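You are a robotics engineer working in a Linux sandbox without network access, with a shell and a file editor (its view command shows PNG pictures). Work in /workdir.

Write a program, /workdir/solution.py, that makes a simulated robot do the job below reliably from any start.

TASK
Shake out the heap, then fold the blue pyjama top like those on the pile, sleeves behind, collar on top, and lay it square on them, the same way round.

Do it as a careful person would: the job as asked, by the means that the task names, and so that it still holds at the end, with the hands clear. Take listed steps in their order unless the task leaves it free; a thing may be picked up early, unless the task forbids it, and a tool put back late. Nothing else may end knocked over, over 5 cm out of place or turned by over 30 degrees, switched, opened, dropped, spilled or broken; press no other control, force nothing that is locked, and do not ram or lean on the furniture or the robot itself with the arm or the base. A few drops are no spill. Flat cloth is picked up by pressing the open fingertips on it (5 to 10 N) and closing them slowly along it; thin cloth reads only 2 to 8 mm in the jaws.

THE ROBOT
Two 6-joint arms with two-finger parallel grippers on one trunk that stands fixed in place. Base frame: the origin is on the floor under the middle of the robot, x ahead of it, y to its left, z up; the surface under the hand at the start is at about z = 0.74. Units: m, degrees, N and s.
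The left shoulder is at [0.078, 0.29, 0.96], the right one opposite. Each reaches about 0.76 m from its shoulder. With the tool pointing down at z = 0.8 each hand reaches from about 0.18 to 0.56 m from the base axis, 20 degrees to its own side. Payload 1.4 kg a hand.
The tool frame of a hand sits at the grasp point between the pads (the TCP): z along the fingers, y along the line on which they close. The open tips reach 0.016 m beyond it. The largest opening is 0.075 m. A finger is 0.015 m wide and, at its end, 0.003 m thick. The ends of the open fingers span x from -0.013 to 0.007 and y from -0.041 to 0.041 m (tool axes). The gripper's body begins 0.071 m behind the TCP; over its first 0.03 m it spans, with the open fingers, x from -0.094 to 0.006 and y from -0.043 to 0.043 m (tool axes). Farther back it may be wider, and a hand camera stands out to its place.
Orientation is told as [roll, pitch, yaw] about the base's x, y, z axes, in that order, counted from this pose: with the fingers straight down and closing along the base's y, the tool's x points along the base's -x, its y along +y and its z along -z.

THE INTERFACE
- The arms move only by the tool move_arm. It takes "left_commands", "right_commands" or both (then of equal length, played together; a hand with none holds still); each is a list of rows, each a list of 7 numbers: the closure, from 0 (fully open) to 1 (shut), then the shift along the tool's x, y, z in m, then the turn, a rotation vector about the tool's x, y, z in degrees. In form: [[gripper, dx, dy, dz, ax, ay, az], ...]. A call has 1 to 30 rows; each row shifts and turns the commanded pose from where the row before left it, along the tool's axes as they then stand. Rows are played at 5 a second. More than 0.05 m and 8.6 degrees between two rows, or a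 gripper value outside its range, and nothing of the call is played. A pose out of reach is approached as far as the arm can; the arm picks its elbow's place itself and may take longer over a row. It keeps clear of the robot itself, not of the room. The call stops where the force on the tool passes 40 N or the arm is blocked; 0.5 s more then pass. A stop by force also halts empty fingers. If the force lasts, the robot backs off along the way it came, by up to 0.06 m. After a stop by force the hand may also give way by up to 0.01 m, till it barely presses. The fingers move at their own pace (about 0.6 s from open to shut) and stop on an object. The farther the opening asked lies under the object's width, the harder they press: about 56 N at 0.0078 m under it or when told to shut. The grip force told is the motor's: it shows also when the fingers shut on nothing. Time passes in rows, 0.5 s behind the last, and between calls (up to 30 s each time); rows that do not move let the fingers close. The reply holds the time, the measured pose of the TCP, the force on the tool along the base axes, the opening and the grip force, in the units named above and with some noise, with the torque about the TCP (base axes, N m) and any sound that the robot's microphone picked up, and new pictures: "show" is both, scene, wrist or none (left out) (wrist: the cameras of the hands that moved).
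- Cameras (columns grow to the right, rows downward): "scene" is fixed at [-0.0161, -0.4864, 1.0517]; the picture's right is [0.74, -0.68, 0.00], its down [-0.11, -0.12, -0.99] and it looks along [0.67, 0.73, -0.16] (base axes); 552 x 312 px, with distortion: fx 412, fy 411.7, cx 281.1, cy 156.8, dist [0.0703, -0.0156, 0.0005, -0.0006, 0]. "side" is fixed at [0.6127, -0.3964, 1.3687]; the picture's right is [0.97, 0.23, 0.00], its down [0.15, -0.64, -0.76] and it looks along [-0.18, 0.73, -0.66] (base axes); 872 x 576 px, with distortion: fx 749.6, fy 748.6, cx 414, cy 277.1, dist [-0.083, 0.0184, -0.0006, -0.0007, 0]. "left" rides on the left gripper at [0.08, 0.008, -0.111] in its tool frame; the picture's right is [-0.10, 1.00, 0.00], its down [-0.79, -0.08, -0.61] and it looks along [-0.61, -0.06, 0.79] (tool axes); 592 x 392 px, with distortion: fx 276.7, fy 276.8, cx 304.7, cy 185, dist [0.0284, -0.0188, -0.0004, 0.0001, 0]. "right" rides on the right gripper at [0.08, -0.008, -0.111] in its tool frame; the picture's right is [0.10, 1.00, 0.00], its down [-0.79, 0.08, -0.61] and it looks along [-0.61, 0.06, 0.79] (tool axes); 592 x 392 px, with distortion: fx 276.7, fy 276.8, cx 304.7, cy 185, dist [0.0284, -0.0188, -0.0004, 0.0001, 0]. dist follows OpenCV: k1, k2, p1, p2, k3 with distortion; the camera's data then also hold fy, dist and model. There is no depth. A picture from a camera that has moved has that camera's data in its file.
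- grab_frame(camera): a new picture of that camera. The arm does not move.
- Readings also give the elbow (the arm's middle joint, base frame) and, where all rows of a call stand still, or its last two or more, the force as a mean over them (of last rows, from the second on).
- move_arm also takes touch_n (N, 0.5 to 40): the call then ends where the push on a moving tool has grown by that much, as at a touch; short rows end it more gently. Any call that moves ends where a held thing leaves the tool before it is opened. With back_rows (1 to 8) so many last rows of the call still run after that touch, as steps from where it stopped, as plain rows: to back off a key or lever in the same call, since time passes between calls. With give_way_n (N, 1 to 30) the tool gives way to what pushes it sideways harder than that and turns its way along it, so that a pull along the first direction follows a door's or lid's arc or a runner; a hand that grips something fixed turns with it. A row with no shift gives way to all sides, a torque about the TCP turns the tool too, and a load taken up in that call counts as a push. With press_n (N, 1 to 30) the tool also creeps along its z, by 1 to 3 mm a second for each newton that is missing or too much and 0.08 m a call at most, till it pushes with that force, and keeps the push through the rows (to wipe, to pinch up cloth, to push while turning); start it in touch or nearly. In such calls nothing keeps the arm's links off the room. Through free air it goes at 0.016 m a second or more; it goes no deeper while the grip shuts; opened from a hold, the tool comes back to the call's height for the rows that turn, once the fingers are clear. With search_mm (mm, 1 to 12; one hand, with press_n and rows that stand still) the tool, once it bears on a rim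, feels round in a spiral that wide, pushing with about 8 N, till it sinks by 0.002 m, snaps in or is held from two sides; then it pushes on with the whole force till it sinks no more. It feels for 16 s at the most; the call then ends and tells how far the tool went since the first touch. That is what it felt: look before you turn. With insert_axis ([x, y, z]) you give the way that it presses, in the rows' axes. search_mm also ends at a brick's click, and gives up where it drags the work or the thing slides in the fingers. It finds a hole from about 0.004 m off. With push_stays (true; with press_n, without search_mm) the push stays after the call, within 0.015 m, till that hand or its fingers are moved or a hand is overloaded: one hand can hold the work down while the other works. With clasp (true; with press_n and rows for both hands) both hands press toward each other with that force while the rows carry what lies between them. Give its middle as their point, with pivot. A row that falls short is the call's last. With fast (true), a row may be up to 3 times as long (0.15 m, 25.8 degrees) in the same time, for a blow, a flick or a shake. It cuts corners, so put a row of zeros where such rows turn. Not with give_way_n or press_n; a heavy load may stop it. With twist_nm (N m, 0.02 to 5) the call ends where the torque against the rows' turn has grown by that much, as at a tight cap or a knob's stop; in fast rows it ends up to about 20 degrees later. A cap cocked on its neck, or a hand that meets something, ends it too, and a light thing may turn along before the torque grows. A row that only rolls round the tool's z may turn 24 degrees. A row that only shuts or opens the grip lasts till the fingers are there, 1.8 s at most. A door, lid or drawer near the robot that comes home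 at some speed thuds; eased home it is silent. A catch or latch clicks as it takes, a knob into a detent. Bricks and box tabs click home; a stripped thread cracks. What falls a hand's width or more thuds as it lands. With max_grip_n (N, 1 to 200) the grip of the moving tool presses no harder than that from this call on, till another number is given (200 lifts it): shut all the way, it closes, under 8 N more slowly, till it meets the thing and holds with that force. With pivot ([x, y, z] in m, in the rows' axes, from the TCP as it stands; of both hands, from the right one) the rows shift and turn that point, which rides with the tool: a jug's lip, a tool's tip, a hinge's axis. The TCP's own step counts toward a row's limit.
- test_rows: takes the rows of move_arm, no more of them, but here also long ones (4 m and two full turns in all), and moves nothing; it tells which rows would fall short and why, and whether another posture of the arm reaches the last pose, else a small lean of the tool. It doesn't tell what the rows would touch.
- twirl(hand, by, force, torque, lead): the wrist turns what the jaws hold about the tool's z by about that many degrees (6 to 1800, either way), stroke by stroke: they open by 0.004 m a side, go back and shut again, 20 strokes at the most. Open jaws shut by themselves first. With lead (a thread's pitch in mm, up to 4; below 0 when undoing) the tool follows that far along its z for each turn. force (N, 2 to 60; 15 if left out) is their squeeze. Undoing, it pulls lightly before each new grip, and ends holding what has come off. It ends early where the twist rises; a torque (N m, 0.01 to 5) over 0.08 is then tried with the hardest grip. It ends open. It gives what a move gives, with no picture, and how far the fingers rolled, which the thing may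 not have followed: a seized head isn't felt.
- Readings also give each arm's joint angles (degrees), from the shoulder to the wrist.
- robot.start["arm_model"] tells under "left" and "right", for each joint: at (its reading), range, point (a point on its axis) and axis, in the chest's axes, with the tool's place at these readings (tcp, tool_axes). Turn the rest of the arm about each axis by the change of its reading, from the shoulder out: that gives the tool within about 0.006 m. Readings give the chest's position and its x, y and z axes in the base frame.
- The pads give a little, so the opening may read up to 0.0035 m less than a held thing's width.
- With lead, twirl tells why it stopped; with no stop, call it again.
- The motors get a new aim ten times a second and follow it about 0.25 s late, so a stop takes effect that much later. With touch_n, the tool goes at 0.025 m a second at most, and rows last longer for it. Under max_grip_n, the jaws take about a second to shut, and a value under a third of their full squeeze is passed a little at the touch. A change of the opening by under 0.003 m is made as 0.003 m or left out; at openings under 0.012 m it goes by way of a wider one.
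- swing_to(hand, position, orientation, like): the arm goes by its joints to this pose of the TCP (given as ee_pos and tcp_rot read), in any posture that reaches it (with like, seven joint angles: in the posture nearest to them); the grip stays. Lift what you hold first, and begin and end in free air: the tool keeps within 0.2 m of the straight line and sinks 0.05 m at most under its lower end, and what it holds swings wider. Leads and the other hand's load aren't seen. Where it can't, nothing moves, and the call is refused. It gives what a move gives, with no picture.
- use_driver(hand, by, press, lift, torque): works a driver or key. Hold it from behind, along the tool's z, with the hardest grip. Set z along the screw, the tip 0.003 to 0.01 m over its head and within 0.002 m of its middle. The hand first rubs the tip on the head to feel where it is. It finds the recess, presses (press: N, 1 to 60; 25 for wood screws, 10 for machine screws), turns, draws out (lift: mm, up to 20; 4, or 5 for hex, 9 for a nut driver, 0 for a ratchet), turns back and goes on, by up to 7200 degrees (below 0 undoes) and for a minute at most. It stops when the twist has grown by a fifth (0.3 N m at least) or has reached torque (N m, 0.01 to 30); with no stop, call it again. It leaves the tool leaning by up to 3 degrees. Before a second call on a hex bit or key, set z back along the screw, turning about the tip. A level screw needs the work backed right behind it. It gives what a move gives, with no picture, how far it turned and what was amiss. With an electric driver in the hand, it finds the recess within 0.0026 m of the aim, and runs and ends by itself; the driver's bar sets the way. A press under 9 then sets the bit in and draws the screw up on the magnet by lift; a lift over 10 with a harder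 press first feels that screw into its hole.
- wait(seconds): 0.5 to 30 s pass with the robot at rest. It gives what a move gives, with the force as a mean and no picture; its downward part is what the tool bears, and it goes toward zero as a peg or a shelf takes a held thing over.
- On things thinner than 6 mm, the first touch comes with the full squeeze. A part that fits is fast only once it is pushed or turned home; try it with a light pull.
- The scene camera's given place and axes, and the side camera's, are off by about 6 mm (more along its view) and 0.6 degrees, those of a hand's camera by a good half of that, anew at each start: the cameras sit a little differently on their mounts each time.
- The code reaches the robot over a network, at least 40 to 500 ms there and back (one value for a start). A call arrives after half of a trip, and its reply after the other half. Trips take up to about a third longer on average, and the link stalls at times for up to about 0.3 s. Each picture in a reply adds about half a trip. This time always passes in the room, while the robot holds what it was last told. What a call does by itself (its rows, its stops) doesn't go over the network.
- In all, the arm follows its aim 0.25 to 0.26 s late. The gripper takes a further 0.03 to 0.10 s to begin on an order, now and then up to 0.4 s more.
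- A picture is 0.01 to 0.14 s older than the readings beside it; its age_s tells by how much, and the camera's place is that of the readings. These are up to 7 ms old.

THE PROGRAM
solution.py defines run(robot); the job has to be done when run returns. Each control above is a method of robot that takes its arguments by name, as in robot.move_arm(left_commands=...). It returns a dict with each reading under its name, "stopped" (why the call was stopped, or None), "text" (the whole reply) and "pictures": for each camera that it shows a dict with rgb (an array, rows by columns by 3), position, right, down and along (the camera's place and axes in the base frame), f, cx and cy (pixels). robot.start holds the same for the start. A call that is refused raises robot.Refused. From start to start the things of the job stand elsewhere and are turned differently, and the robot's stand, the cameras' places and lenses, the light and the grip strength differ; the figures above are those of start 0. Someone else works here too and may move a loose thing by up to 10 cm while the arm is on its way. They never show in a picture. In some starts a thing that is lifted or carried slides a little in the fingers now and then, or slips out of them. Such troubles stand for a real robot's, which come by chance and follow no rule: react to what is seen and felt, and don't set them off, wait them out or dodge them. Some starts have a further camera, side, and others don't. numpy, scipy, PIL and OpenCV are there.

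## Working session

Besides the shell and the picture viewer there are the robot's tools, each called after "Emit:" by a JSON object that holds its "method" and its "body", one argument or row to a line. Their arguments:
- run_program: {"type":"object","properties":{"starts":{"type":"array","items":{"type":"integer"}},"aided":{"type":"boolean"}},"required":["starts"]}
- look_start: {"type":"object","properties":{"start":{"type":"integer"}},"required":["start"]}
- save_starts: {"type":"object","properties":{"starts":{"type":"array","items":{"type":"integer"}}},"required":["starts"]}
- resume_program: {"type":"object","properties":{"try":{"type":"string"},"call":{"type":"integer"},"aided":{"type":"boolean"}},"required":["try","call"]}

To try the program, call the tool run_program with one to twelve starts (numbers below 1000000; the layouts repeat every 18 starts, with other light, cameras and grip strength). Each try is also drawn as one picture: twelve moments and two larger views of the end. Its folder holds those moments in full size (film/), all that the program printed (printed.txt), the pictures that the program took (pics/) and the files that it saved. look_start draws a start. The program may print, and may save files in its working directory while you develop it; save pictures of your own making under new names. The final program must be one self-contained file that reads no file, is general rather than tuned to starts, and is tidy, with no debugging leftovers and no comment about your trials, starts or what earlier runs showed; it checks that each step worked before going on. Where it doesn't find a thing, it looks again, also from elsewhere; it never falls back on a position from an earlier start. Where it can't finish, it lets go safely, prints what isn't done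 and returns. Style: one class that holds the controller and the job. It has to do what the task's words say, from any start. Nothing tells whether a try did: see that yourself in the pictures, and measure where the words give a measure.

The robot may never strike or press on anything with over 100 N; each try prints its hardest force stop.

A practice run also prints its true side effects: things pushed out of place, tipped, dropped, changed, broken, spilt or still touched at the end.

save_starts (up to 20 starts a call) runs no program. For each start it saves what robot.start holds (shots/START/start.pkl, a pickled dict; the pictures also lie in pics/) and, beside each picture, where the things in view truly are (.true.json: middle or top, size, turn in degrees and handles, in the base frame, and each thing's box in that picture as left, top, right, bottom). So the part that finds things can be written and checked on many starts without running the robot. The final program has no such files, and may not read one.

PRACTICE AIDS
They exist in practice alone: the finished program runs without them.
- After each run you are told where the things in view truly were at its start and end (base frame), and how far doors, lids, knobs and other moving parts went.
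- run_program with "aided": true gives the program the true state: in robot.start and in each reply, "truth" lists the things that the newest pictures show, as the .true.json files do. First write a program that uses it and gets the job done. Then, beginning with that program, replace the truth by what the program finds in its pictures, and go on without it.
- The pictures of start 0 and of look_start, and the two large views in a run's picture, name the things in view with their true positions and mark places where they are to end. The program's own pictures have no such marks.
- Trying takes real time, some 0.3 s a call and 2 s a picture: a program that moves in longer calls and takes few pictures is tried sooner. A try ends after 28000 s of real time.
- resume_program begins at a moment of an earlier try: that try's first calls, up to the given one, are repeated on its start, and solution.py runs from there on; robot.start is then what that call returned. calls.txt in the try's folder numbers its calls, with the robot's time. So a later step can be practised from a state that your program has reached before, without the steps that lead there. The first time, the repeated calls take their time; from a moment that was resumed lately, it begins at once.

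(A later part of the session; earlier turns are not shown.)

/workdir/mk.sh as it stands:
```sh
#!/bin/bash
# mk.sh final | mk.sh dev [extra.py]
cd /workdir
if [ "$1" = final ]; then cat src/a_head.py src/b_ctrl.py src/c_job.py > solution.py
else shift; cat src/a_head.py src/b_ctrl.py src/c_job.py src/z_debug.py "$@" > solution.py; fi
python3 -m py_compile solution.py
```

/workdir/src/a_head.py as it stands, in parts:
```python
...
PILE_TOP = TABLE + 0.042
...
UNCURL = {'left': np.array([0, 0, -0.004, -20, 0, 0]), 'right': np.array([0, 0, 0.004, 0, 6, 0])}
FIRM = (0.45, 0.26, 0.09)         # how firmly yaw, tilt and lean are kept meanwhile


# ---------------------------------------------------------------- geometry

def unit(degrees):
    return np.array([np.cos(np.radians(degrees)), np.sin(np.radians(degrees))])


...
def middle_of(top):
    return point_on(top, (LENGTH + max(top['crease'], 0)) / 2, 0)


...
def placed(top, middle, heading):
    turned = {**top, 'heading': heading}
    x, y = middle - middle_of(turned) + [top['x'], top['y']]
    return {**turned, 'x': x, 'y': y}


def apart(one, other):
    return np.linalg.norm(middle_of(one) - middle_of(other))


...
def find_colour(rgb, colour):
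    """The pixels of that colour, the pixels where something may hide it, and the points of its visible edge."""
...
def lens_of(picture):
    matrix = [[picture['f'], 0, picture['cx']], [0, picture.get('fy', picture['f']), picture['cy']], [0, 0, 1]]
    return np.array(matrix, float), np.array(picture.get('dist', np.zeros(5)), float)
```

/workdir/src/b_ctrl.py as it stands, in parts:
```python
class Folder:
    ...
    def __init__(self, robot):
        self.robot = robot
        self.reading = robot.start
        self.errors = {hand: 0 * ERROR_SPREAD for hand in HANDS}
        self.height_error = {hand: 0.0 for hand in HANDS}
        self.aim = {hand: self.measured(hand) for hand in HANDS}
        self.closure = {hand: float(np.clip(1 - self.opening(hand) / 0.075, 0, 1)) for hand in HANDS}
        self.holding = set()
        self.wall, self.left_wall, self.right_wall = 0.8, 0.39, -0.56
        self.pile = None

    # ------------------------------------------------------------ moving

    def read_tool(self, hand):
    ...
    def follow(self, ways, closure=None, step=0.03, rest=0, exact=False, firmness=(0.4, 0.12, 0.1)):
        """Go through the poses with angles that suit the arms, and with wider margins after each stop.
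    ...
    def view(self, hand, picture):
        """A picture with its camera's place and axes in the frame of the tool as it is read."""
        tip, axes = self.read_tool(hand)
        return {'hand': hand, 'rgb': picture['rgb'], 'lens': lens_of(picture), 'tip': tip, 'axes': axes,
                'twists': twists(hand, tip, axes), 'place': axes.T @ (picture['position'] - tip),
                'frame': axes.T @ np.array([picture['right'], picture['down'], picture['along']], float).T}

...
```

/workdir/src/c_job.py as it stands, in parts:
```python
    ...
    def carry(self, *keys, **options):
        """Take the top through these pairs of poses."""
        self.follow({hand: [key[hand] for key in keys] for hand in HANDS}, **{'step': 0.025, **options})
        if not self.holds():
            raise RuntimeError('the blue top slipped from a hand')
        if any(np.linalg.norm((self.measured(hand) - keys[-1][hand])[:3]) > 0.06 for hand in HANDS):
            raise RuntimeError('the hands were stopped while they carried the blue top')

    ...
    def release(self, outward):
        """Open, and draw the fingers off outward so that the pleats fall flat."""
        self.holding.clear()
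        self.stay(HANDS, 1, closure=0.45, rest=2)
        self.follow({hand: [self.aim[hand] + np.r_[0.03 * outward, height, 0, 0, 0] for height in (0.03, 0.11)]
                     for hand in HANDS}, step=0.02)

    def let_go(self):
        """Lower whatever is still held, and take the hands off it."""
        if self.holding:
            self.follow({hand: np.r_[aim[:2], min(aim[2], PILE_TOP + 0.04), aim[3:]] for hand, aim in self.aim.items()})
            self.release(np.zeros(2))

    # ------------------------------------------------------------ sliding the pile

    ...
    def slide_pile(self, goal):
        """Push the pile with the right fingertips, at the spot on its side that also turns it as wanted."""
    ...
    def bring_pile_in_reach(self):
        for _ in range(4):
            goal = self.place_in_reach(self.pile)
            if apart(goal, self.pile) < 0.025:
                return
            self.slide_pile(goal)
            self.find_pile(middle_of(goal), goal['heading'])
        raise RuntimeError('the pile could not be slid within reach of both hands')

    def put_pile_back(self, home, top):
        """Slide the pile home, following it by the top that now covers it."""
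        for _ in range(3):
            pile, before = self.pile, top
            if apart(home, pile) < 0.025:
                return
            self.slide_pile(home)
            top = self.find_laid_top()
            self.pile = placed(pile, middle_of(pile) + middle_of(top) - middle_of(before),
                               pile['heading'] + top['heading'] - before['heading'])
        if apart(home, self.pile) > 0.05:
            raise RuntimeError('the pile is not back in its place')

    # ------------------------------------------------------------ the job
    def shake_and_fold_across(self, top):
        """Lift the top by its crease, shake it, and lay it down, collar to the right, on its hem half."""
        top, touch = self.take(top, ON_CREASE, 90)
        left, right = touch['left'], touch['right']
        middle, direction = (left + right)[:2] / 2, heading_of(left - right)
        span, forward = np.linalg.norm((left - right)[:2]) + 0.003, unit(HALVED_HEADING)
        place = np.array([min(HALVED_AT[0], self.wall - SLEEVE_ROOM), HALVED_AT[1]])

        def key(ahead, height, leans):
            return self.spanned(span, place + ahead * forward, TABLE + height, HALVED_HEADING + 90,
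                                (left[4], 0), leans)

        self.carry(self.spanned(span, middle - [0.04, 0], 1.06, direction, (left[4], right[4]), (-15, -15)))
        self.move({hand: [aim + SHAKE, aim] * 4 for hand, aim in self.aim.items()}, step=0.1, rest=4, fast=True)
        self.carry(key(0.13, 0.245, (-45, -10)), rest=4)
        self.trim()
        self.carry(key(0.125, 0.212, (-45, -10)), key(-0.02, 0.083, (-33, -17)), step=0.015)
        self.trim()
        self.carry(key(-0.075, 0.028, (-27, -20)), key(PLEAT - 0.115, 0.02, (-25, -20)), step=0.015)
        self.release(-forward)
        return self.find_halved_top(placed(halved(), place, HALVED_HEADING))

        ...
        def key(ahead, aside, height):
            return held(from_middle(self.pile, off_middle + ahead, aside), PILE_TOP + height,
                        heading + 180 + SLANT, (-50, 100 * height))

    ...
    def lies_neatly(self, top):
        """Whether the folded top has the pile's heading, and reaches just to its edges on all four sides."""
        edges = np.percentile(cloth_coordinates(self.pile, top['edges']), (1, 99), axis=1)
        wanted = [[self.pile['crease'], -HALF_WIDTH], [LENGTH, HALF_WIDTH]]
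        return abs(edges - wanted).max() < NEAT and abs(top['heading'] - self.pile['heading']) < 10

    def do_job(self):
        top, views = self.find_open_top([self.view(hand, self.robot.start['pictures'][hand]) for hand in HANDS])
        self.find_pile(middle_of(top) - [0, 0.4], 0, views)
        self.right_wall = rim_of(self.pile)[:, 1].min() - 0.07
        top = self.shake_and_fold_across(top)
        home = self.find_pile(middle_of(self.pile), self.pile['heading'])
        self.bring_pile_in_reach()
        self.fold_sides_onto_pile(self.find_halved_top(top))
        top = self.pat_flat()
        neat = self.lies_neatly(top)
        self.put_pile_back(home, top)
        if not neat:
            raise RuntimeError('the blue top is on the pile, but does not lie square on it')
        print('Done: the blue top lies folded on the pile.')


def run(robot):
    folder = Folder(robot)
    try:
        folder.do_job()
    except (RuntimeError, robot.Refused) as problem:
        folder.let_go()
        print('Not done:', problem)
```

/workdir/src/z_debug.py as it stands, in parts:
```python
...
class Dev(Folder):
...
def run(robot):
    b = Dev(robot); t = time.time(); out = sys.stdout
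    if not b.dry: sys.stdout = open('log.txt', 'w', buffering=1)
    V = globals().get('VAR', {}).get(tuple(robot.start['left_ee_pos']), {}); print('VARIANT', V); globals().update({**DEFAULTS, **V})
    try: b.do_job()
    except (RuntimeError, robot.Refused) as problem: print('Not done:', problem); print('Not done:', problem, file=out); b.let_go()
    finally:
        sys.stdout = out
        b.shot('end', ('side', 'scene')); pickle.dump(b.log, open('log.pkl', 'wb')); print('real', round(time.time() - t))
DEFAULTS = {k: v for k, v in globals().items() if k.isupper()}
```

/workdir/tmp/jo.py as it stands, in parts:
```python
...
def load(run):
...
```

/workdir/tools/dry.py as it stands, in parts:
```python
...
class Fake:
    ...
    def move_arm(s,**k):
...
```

View /workdir/runs/032_start221/film.png

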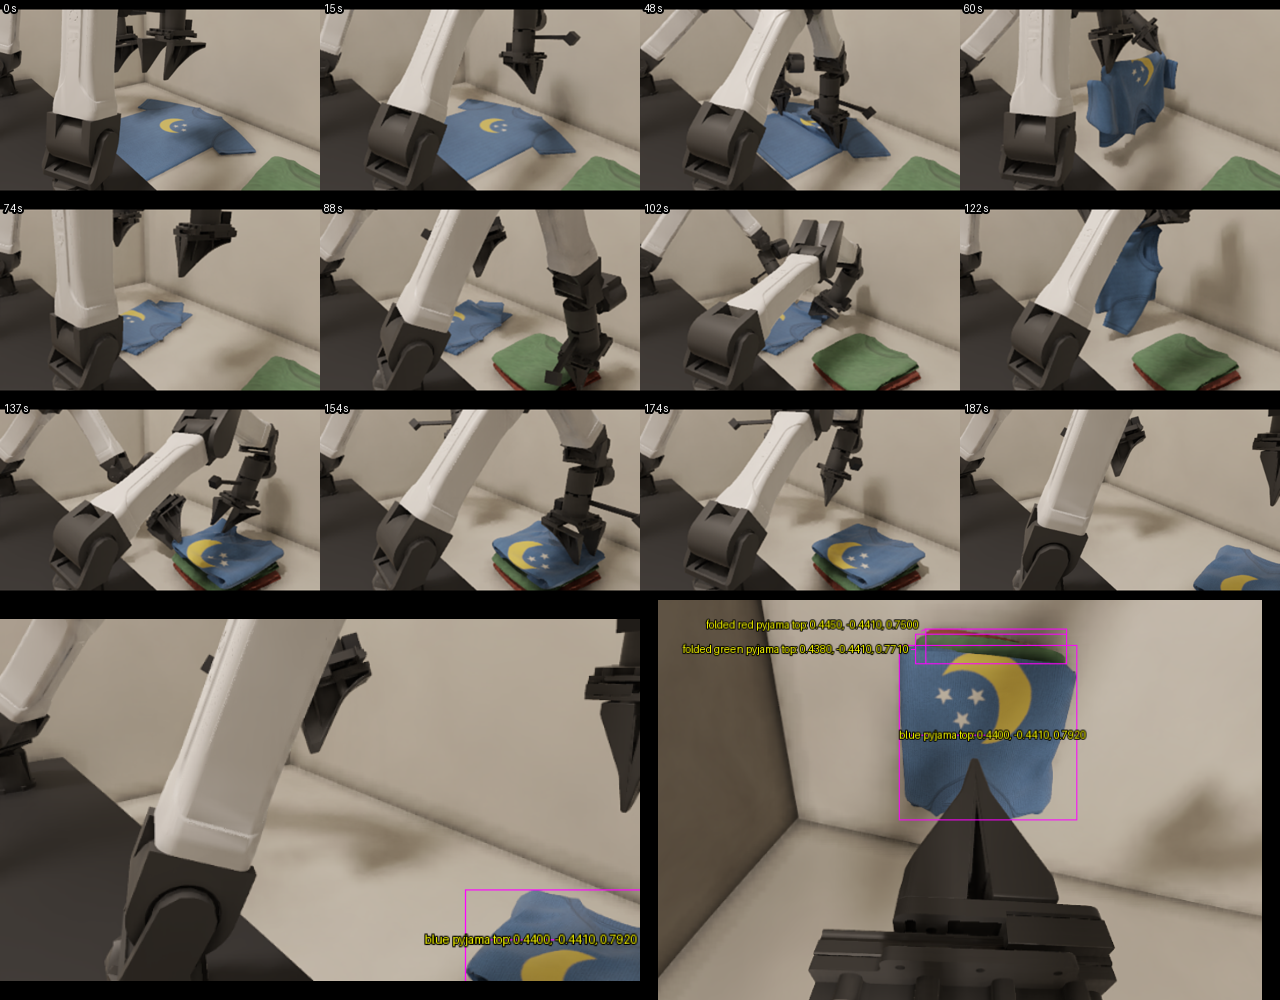

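```bash
cd /workdir && cat > tools/fin.py <<'E'
# fin.py 'glob' : end views of final (non-dev) runs: rectified from the right hand, oblique from the left hand
import sys,re,glob,json,cv2,numpy as np
sys.path.insert(0,'/workdir'); from solution import *
ims=[]; obl=[]; N=400; c=0.00085
for run in [r for g in sys.argv[1].split(',') for r in sorted(glob.glob('/workdir/runs/'+g),key=lambda r:int(r.split('start')[1]))]:
    f=sorted(glob.glob(run+'/pics/*_right.png'))[-1]; P=json.load(open(f[:-3]+'json')); im=cv2.imread(f)
    fr=np.array([P['right'],P['down'],P['along']]).T; pl=np.array(P['position']); lens=lens_of(P)
    mask,_,edge=find_colour(im[:,:,::-1],'blue'); d=np.c_[cv2.undistortPoints(edge[:,None],*lens)[:,0],np.ones(len(edge))]@fr.T
    q=pl[:2]+d[:,:2]*(0.794-pl[2])/d[:,2:]; (mx,my),(w,hh),a=cv2.minAreaRect((q*1000).astype(np.float32)); h=(a+45)%90-45
    uv=np.c_[q@unit(h),q@unit(h+90)]; size=np.ptp(uv,axis=0)*1000; m=np.array([mx,my])/1000
    a,l=np.meshgrid((N/2-np.arange(N))*c,(N/2-np.arange(N))*c,indexing='ij'); g=m+a[...,None]*unit(h)+l[...,None]*unit(h+90)
    loc=(np.dstack([g,np.full((N,N),0.794)])-pl)@fr
    px=cv2.projectPoints(loc.reshape(-1,3),np.zeros(3),np.zeros(3),*lens)[0].reshape(N,N,2).astype(np.float32)
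    o=cv2.remap(im,px,None,cv2.INTER_CUBIC); cv2.rectangle(o,(int(N/2-.0945/c),int(N/2-.1145/c)),(int(N/2+.0945/c),int(N/2+.1145/c)),(0,0,255),1)
    cv2.putText(o,run.split('/')[-1]+' %.0f x %.0f'%tuple(size),(4,392),0,0.5,(0,255,255),1); ims.append(o)
    best=None
    for f in sorted(glob.glob(run+'/pics/*_left.png'))[-3:]:
        im=cv2.imread(f); ys,xs=np.nonzero(find_colour(im[:,:,::-1],'blue')[0])
        if len(xs)>100: best=(im,xs,ys)
    im,xs,ys=best; cx,cy=(xs.min()+xs.max())//2,(ys.min()+ys.max())//2; r=max(np.ptp(xs),np.ptp(ys))//2+20
    p=cv2.copyMakeBorder(im,r,r,r,r,cv2.BORDER_CONSTANT); o=cv2.resize(p[cy:cy+2*r,cx:cx+2*r],(N,N),interpolation=cv2.INTER_CUBIC)[::-1,::-1]
    o=np.clip(o*1.3,0,255).astype(np.uint8); cv2.putText(o,run.split('/')[-1],(4,16),0,0.5,(0,0,255),1); obl.append(o)
for L,n in((ims,'a'),(obl,'b')):
    L+=[0*L[0]]*(-len(L)%4); cv2.imwrite(f'/workdir/tmp/{n}.png',np.vstack([np.hstack(L[i:i+4]) for i in range(0,len(L),4)]))
E
cat > tools/rel.py <<'E'
# stdin rows: start  blue(x y) neck(x y) green(x y yaw) green0(x y yaw)
import sys,numpy as np
u=lambda d:np.array([np.cos(np.radians(d)),np.sin(np.radians(d))])
for l in sys.stdin:
    if not l.strip(): continue
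    v=np.array(l.split(),float); g=v[5:7]; h=v[7]+90; loc=lambda p:(1000*(p-g)@u(h),1000*(p-g)@u(h+90))
    print('%d middle %4.0f %4.0f  neck %4.0f %4.0f | pile moved %3.0f mm, %3.0f deg'%(v[0],*loc(v[1:3]),*loc(v[3:5]),1000*np.linalg.norm(g-v[8:10]),v[7]-v[10]))
E
python3 tools/fin.py '032*'; python3 tools/rel.py <<'E'
216 0.432 -0.391 0.544 -0.381 0.445 -0.397 -79 0.441 -0.406 -83
217 0.35 -0.401 0.455 -0.443 0.362 -0.406 -109 0.366 -0.41 -111
218 0.492 -0.428 0.6 -0.407 0.503 -0.429 -78 0.511 -0.429 -82
220 0.425 -0.478 0.524 -0.522 0.44 -0.482 -110 0.454 -0.495 -110
221 0.44 -0.441 0.548 -0.427 0.438 -0.441 -83 0.446 -0.448 -86
223 0.351 -0.402 0.46 -0.379 0.364 -0.398 -76 0.349 -0.405 -81
225 0.481 -0.387 0.593 -0.383 0.488 -0.384 -83 0.489 -0.398 -88
228 0.31 -0.48 0.407 -0.536 0.326 -0.488 -111 0.338 -0.496 -100
229 0.449 -0.376 0.551 -0.33 0.464 -0.377 -66 0.461 -0.388 -70
230 0.434 -0.463 0.537 -0.497 0.444 -0.463 -106 0.458 -0.477 -110
231 0.47 -0.325 0.581 -0.313 0.476 -0.33 -83 0.474 -0.34 -89
232 0.331 -0.493 0.432 -0.535 0.325 -0.501 -107 0.337 -0.51 -102
E
```

```text
216 middle  -12    8  neck  100   -3 | pile moved  10 mm,   4 deg
217 middle  -13    1  neck  100   -5 | pile moved   6 mm,   2 deg
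218 middle  -11    3  neck   99    1 | pile moved   8 mm,   4 deg
220 middle  -15   -1  neck   93   -9 | pile moved  19 mm,   0 deg
221 middle    2   -0  neck  111    0 | pile moved  11 mm,   3 deg
223 middle  -14   -1  neck   98   -5 | pile moved  17 mm,   5 deg
225 middle   -7   -2  neck  104  -12 | pile moved  14 mm,   5 deg
228 middle  -18    2  neck   93  -16 | pile moved  14 mm, -11 deg
229 middle  -13    7  neck   99    8 | pile moved  11 mm,   4 deg
230 middle  -10   -3  neck   99   -7 | pile moved  20 mm,   4 deg
231 middle   -5    6  neck  106    4 | pile moved  10 mm,   6 deg
232 middle    3    9  neck  112   -1 | pile moved  15 mm,  -5 deg
```

View /workdir/tmp/a.png

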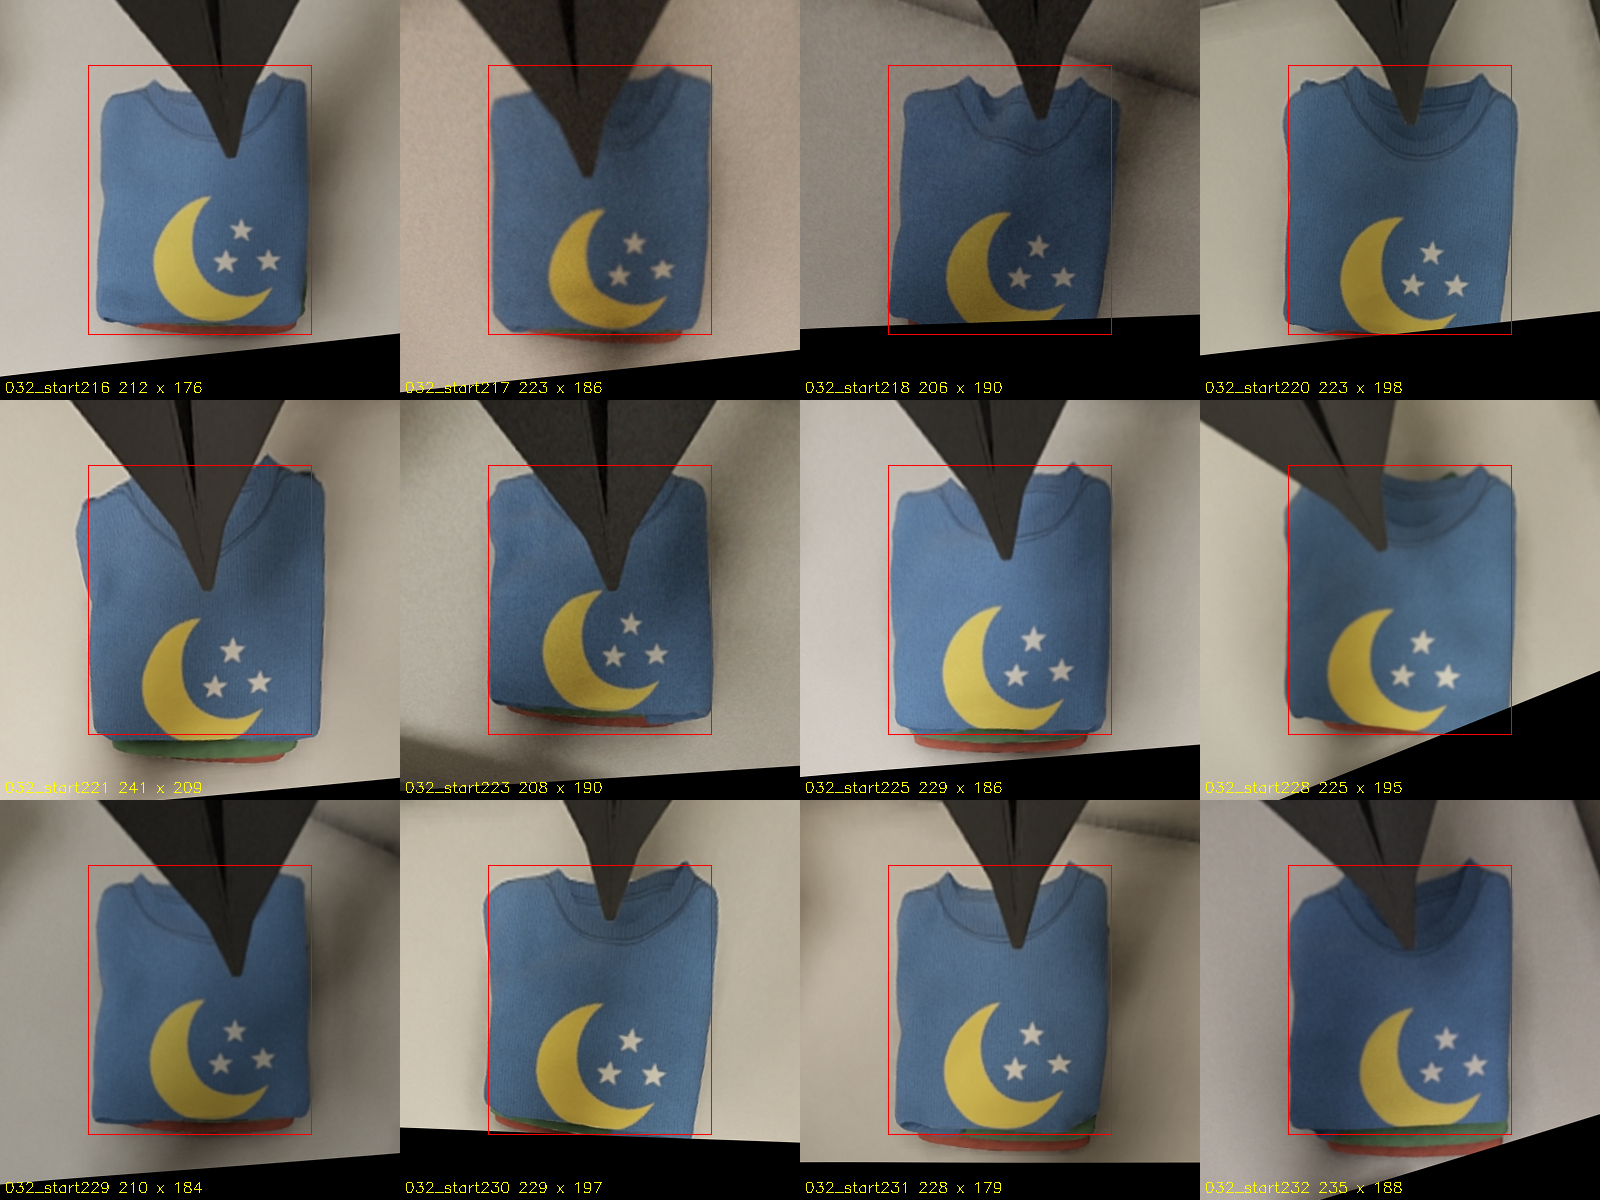

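View /workdir/tmp/b.png

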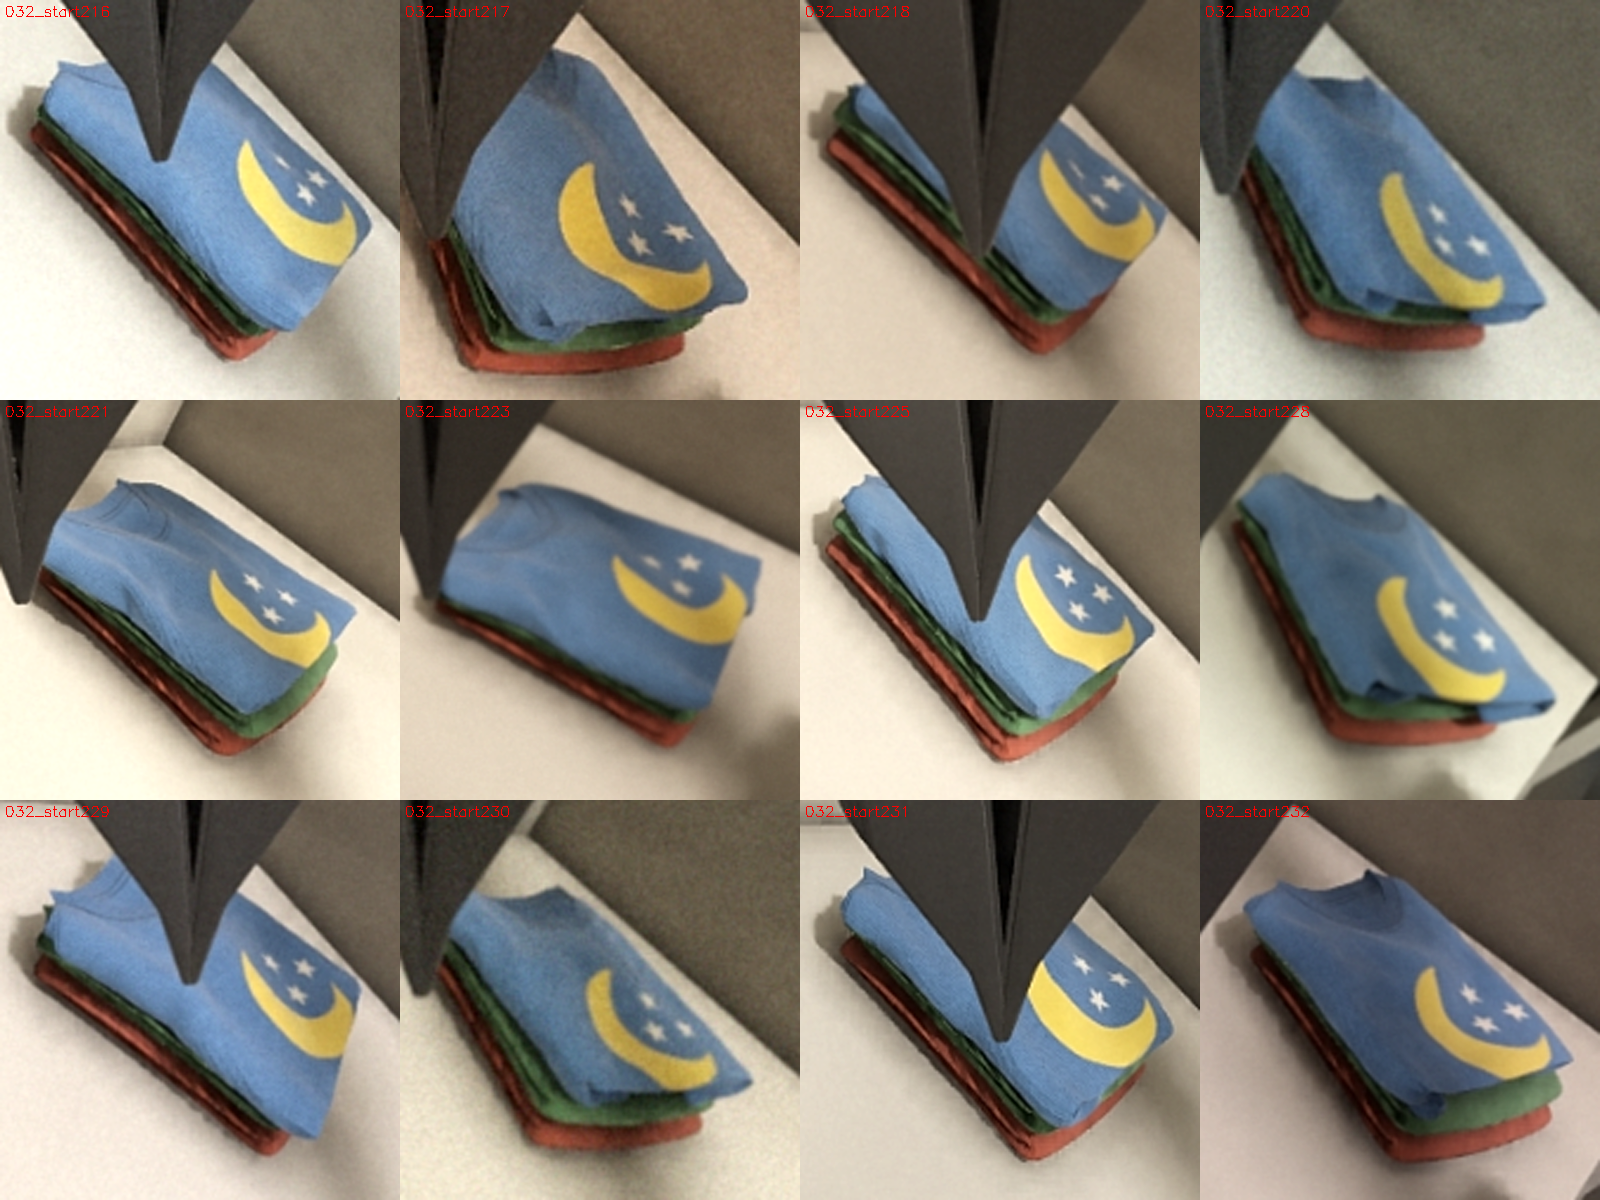

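```bash
cd /workdir && cat > tools/thr.py <<'E'
import sys,glob,pickle,numpy as np
sys.path.insert(0,'/workdir'); from solution import *
D={}
for run in [r for g in sys.argv[1].split(',') for r in sorted(glob.glob('/workdir/runs/'+g))]:
    L=[e for e in pickle.load(open(run+'/log.pkl','rb')) if e[0]=='locate']
    for i,e in enumerate(L):
        t=e[3]; k='green' if e[2]=='green' else 'open' if t['z']<0.744 else 'halved' if t['z']<0.77 else 'laid'
        if i==0: continue
        D.setdefault(k,[]).append((t['seen'],t['agrees'],run.split('/')[-1],e[1]))
thr={'open':(.8,.8),'halved':(.6,.75),'green':(.7,.75),'laid':(.55,.55)}
for k,v in D.items():
    a=np.array([x[:2] for x in v]); bad=[x for x in v if x[0]<=thr[k][0] or x[1]<=thr[k][1]]
    print(k,len(v),'seen',np.percentile(a[:,0],[0,5,50]).round(2),'agrees',np.percentile(a[:,1],[0,5,50]).round(2),'looked again',len(bad))
    for x in bad: print('    %.2f %.2f %s #%d'%x)
E
python3 tools/thr.py '027*,028*,029*,030*,031*'
```

```text
open 60 seen [0.94 0.94 1.  ] agrees [0.94 0.94 0.97] looked again 0
green 177 seen [0.76 0.88 0.96] agrees [0.92 0.96 0.98] looked again 0
halved 143 seen [0.48 0.56 0.69] agrees [0.72 0.83 0.91] looked again 19
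    0.56 0.91 027_start72 #17
    0.57 0.89 027_start72 #18
    0.57 0.88 027_start72 #26
    0.55 0.91 027_start81 #17
    0.59 0.87 027_start81 #25
    0.58 0.91 027_start83 #17
    0.59 0.92 027_start83 #25
    0.59 0.87 029_start114 #17
    0.54 0.93 029_start117 #17
    0.56 0.92 029_start117 #27
    0.60 0.94 029_start119 #17
    0.69 0.72 030_start124 #24
    0.52 0.92 030_start137 #17
    0.52 0.94 030_start137 #25
    0.56 0.92 031_start160 #17
    0.48 0.93 031_start173 #17
    0.52 0.92 031_start173 #25
    0.60 0.90 031_start178 #17
    0.59 0.94 031_start196 #17
laid 159 seen [0.59 0.68 0.82] agrees [0.73 0.8  0.92] looked again 0
```

```bash
cd /workdir && python3 - <<'E'
p='src/a_head.py'; s=open(p).read()
s=s.replace("""# how firmly yaw, tilt and lean are kept meanwhile
""","""# how firmly yaw, tilt and lean are kept meanwhile

SHAKING, STACKING = 'shaking out the blue top', 'stacking the blue top, folded square, on the pile'
RETURNING = 'sliding the pile back to its place'
""")
open(p,'w').write(s)
p='src/b_ctrl.py'; s=open(p).read()
s=s.replace("""        self.pile = None

    # ------------------------------------------------------------ moving""","""        self.pile = None
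        self.undone = {SHAKING, STACKING}

    # ------------------------------------------------------------ moving""")
open(p,'w').write(s)
p='src/c_job.py'; s=open(p).read()
s=s.replace('''    def let_go(self):
        """Lower whatever is still held, and take the hands off it."""
        if self.holding:
            self.follow({hand: np.r_[aim[:2], min(aim[2], PILE_TOP + 0.04), aim[3:]] for hand, aim in self.aim.items()})
            self.release(np.zeros(2))

''','')
s=s.replace("""                return
            self.slide_pile(goal)
""","""                return
            self.undone.add(RETURNING)
            self.slide_pile(goal)
""")
s=s.replace("""            if apart(home, pile) < 0.025:
                return
""","""            if apart(home, pile) < 0.025:
                break
""")
s=s.replace("""            raise RuntimeError('the pile is not back in its place')
""","""            raise RuntimeError('the pile did not follow the push')
        self.undone.discard(RETURNING)
""")
s=s.replace("""        self.carry(key(0.13, 0.245, (-45, -10)), rest=4)
""","""        self.carry(key(0.13, 0.245, (-45, -10)), rest=4)
        self.undone.discard(SHAKING)
""")
s=s.replace("""        neat = self.lies_neatly(top)
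        self.put_pile_back(home, top)
        if not neat:
            raise RuntimeError('the blue top is on the pile, but does not lie square on it')
        print('Done: the blue top lies folded on the pile.')
""","""        if self.lies_neatly(top):
            self.undone.discard(STACKING)
        self.put_pile_back(home, top)
        if self.undone:
            raise RuntimeError("the blue top's edges do not match the pile's")
        print('Done: the blue top lies folded on the pile.')

    def give_up(self, problem):
        \"\"\"Lower whatever is still held, take the hands off it, and tell what is left undone.\"\"\"
        if self.holding:
            self.follow({hand: np.r_[aim[:2], min(aim[2], PILE_TOP + 0.04), aim[3:]] for hand, aim in self.aim.items()})
            self.release(np.zeros(2))
        print(f"Not done: {'; '.join(sorted(self.undone))} ({problem}).")
""")
s=s.replace("""        folder.let_go()
        print('Not done:', problem)""","""        folder.give_up(problem)""")
open(p,'w').write(s)
p='src/z_debug.py'; s=open(p).read()
s=s.replace("print('Not done:', problem, file=out); b.let_go()","print('Not done:', problem, sorted(b.undone), file=out); b.give_up(problem)")
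open(p,'w').write(s)
E
tail -c 1500 src/c_job.py; ./mk.sh final; awk 'length>120{print FILENAME": "FNR": "length}' solution.py; for n in $(seq 0 17); do :; done; python3 - <<'E'
import pickle
for n in range(1,19):
    s=pickle.load(open(f'/workdir/shots/{n}/start.pkl','rb')); print(n%18,s['left_ee_pos'],list(s['pictures']))
E
```

```text
nted = [[self.pile['crease'], -HALF_WIDTH], [LENGTH, HALF_WIDTH]]
        return abs(edges - wanted).max() < NEAT and abs(top['heading'] - self.pile['heading']) < 10

    def do_job(self):
        top, views = self.find_open_top([self.view(hand, self.robot.start['pictures'][hand]) for hand in HANDS])
        self.find_pile(middle_of(top) - [0, 0.4], 0, views)
        self.right_wall = rim_of(self.pile)[:, 1].min() - 0.07
        top = self.shake_and_fold_across(top)
        home = self.find_pile(middle_of(self.pile), self.pile['heading'])
        self.bring_pile_in_reach()
        self.fold_sides_onto_pile(self.find_halved_top(top))
        top = self.pat_flat()
        if self.lies_neatly(top):
            self.undone.discard(STACKING)
        self.put_pile_back(home, top)
        if self.undone:
            raise RuntimeError("the blue top's edges do not match the pile's")
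        print('Done: the blue top lies folded on the pile.')

    def give_up(self, problem):
        """Lower whatever is still held, take the hands off it, and tell what is left undone."""
        if self.holding:
            self.follow({hand: np.r_[aim[:2], min(aim[2], PILE_TOP + 0.04), aim[3:]] for hand, aim in self.aim.items()})
            self.release(np.zeros(2))
        print(f"Not done: {'; '.join(sorted(self.undone))} ({problem}).")


def run(robot):
    folder = Folder(robot)
    try:
        folder.do_job()
    except (RuntimeError, robot.Refused) as problem:
        folder.give_up(problem)
1 [0.2958, 0.1576, 0.9969] ['scene', 'right', 'left', 'side']
2 [0.3498, 0.1862, 0.9524] ['scene', 'right', 'left', 'side']
3 [0.3412, 0.1995, 0.9525] ['scene', 'right', 'left', 'side']
4 [0.2697, 0.0555, 0.9867] ['scene', 'right', 'left', 'side']
5 [0.2656, 0.0635, 1.0063] ['scene', 'right', 'left', 'side']
6 [0.3522, 0.18, 0.9523] ['scene', 'right', 'left', 'side']
7 [0.3014, 0.1485, 1.0104] ['scene', 'right', 'left', 'side']
8 [0.3143, 0.112, 0.9527] ['scene', 'right', 'left', 'side']
9 [0.3016, 0.1469, 0.9815] ['scene', 'right', 'left', 'side']
10 [0.2947, 0.1576, 0.9915] ['scene', 'right', 'left', 'side']
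11 [0.3106, 0.1378, 1.0223] ['scene', 'right', 'left', 'side']
12 [0.2573, 0.0948, 1.0026] ['scene', 'right', 'left', 'side']
13 [0.3009, 0.1446, 0.992] ['scene', 'right', 'left', 'side']
14 [0.3228, 0.0941, 0.9523] ['scene', 'right', 'left', 'side']
15 [0.3079, 0.2497, 0.9777] ['scene', 'right', 'left', 'side']
16 [0.2654, 0.0718, 0.9976] ['scene', 'right', 'left', 'side']
17 [0.3259, 0.2257, 0.991] ['scene', 'right', 'left', 'side']
0 [0.3051, 0.1408, 0.9835] ['scene', 'right', 'left', 'side']
```

```bash
cd /workdir && cat > src/x_faults.py <<'E'

# ---- fault injection (dev only): stale estimates, a pinch that misses, a hand that loses the cloth
FAULT = None
VAR = {(0.2958, 0.1576, 0.9969): {'FAULT': ('open', 0.0, 0.08, 0)},
       (0.3498, 0.1862, 0.9524): {'FAULT': ('open', -0.05, -0.03, 8)},
       (0.3412, 0.1995, 0.9525): {'FAULT': ('open', 0.025, 0.0, 0)},
       (0.2697, 0.0555, 0.9867): {'FAULT': ('halved', -0.06, 0.03, 0)},
       (0.2656, 0.0635, 1.0063): {'FAULT': ('halved', 0.0, 0.025, 0)},
       (0.3522, 0.18, 0.9523): {'FAULT': ('halved', -0.025, 0.0, 0)},
       (0.3014, 0.1485, 1.0104): {'FAULT': ('miss', 0)},
       (0.3143, 0.112, 0.9527): {'FAULT': ('miss', 1)},
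       (0.3016, 0.1469, 0.9815): {'FAULT': ('slip', 1)},
       (0.2947, 0.1576, 0.9915): {'FAULT': ('slip', 7)},
       (0.3106, 0.1378, 1.0223): {'FAULT': ('pile', 0.0, 0.06)},
       (0.2573, 0.0948, 1.0026): {'FAULT': ('pile', 0.05, -0.05)}}
DEFAULTS['FAULT'] = None
_take, _pinch, _carry, _bring, _holds = Dev.take, Dev.pinch, Dev.carry, Dev.bring_pile_in_reach, Dev.holds
def take(s, top, places, turn):
    if FAULT and FAULT[0] == ('halved' if top['crease'] > 0 else 'open'):
        top = placed(top, middle_of(top) + FAULT[1:3], top['heading'] + FAULT[3]); print('FAULT stale', FAULT)
    return _take(s, top, places, turn)
def pinch(s, spots):
    s.pinches = getattr(s, 'pinches', -1) + 1
    s.spoil = bool(FAULT and FAULT[0] == 'miss' and s.pinches == FAULT[1])
    return _pinch(s, spots)
def holds(s):
    if getattr(s, 'spoil', False):
        s.spoil = False; print('FAULT miss'); return False
    return _holds(s)
def carry(s, *keys, **o):
    s.carries = getattr(s, 'carries', -1) + 1
    if FAULT and FAULT[0] == 'slip' and s.carries == FAULT[1]:
        print('FAULT slip'); z = [0] * 6
        s.reading = s.robot.move_arm(left_commands=[[0.3] + z] * 5 + [[1] + z] * 5)
    return _carry(s, *keys, **o)
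def bring(s):
    if FAULT and FAULT[0] == 'pile':
        s.pile = placed(s.pile, middle_of(s.pile) + FAULT[1:3], s.pile['heading']); print('FAULT pile', FAULT)
    return _bring(s)
Dev.take, Dev.pinch, Dev.carry, Dev.bring_pile_in_reach, Dev.holds = take, pinch, carry, bring, holds
E
./mk.sh dev src/x_faults.py && (OMP_NUM_THREADS=1 python3 tools/dry.py 4 9 11 2>&1 | grep -i 'fault\|not done\|error\|Done\|=====' )
```

```text
===== 4
VARIANT {'FAULT': ('halved', -0.06, 0.03, 0)}
FAULT stale ('halved', -0.06, 0.03, 0)
Done: the blue top lies folded on the pile.
===== 9
VARIANT {'FAULT': ('slip', 1)}
FAULT slip
Done: the blue top lies folded on the pile.
===== 11
VARIANT {'FAULT': ('pile', 0.0, 0.06)}
FAULT pile ('pile', 0.0, 0.06)
Done: the blue top lies folded on the pile.
```

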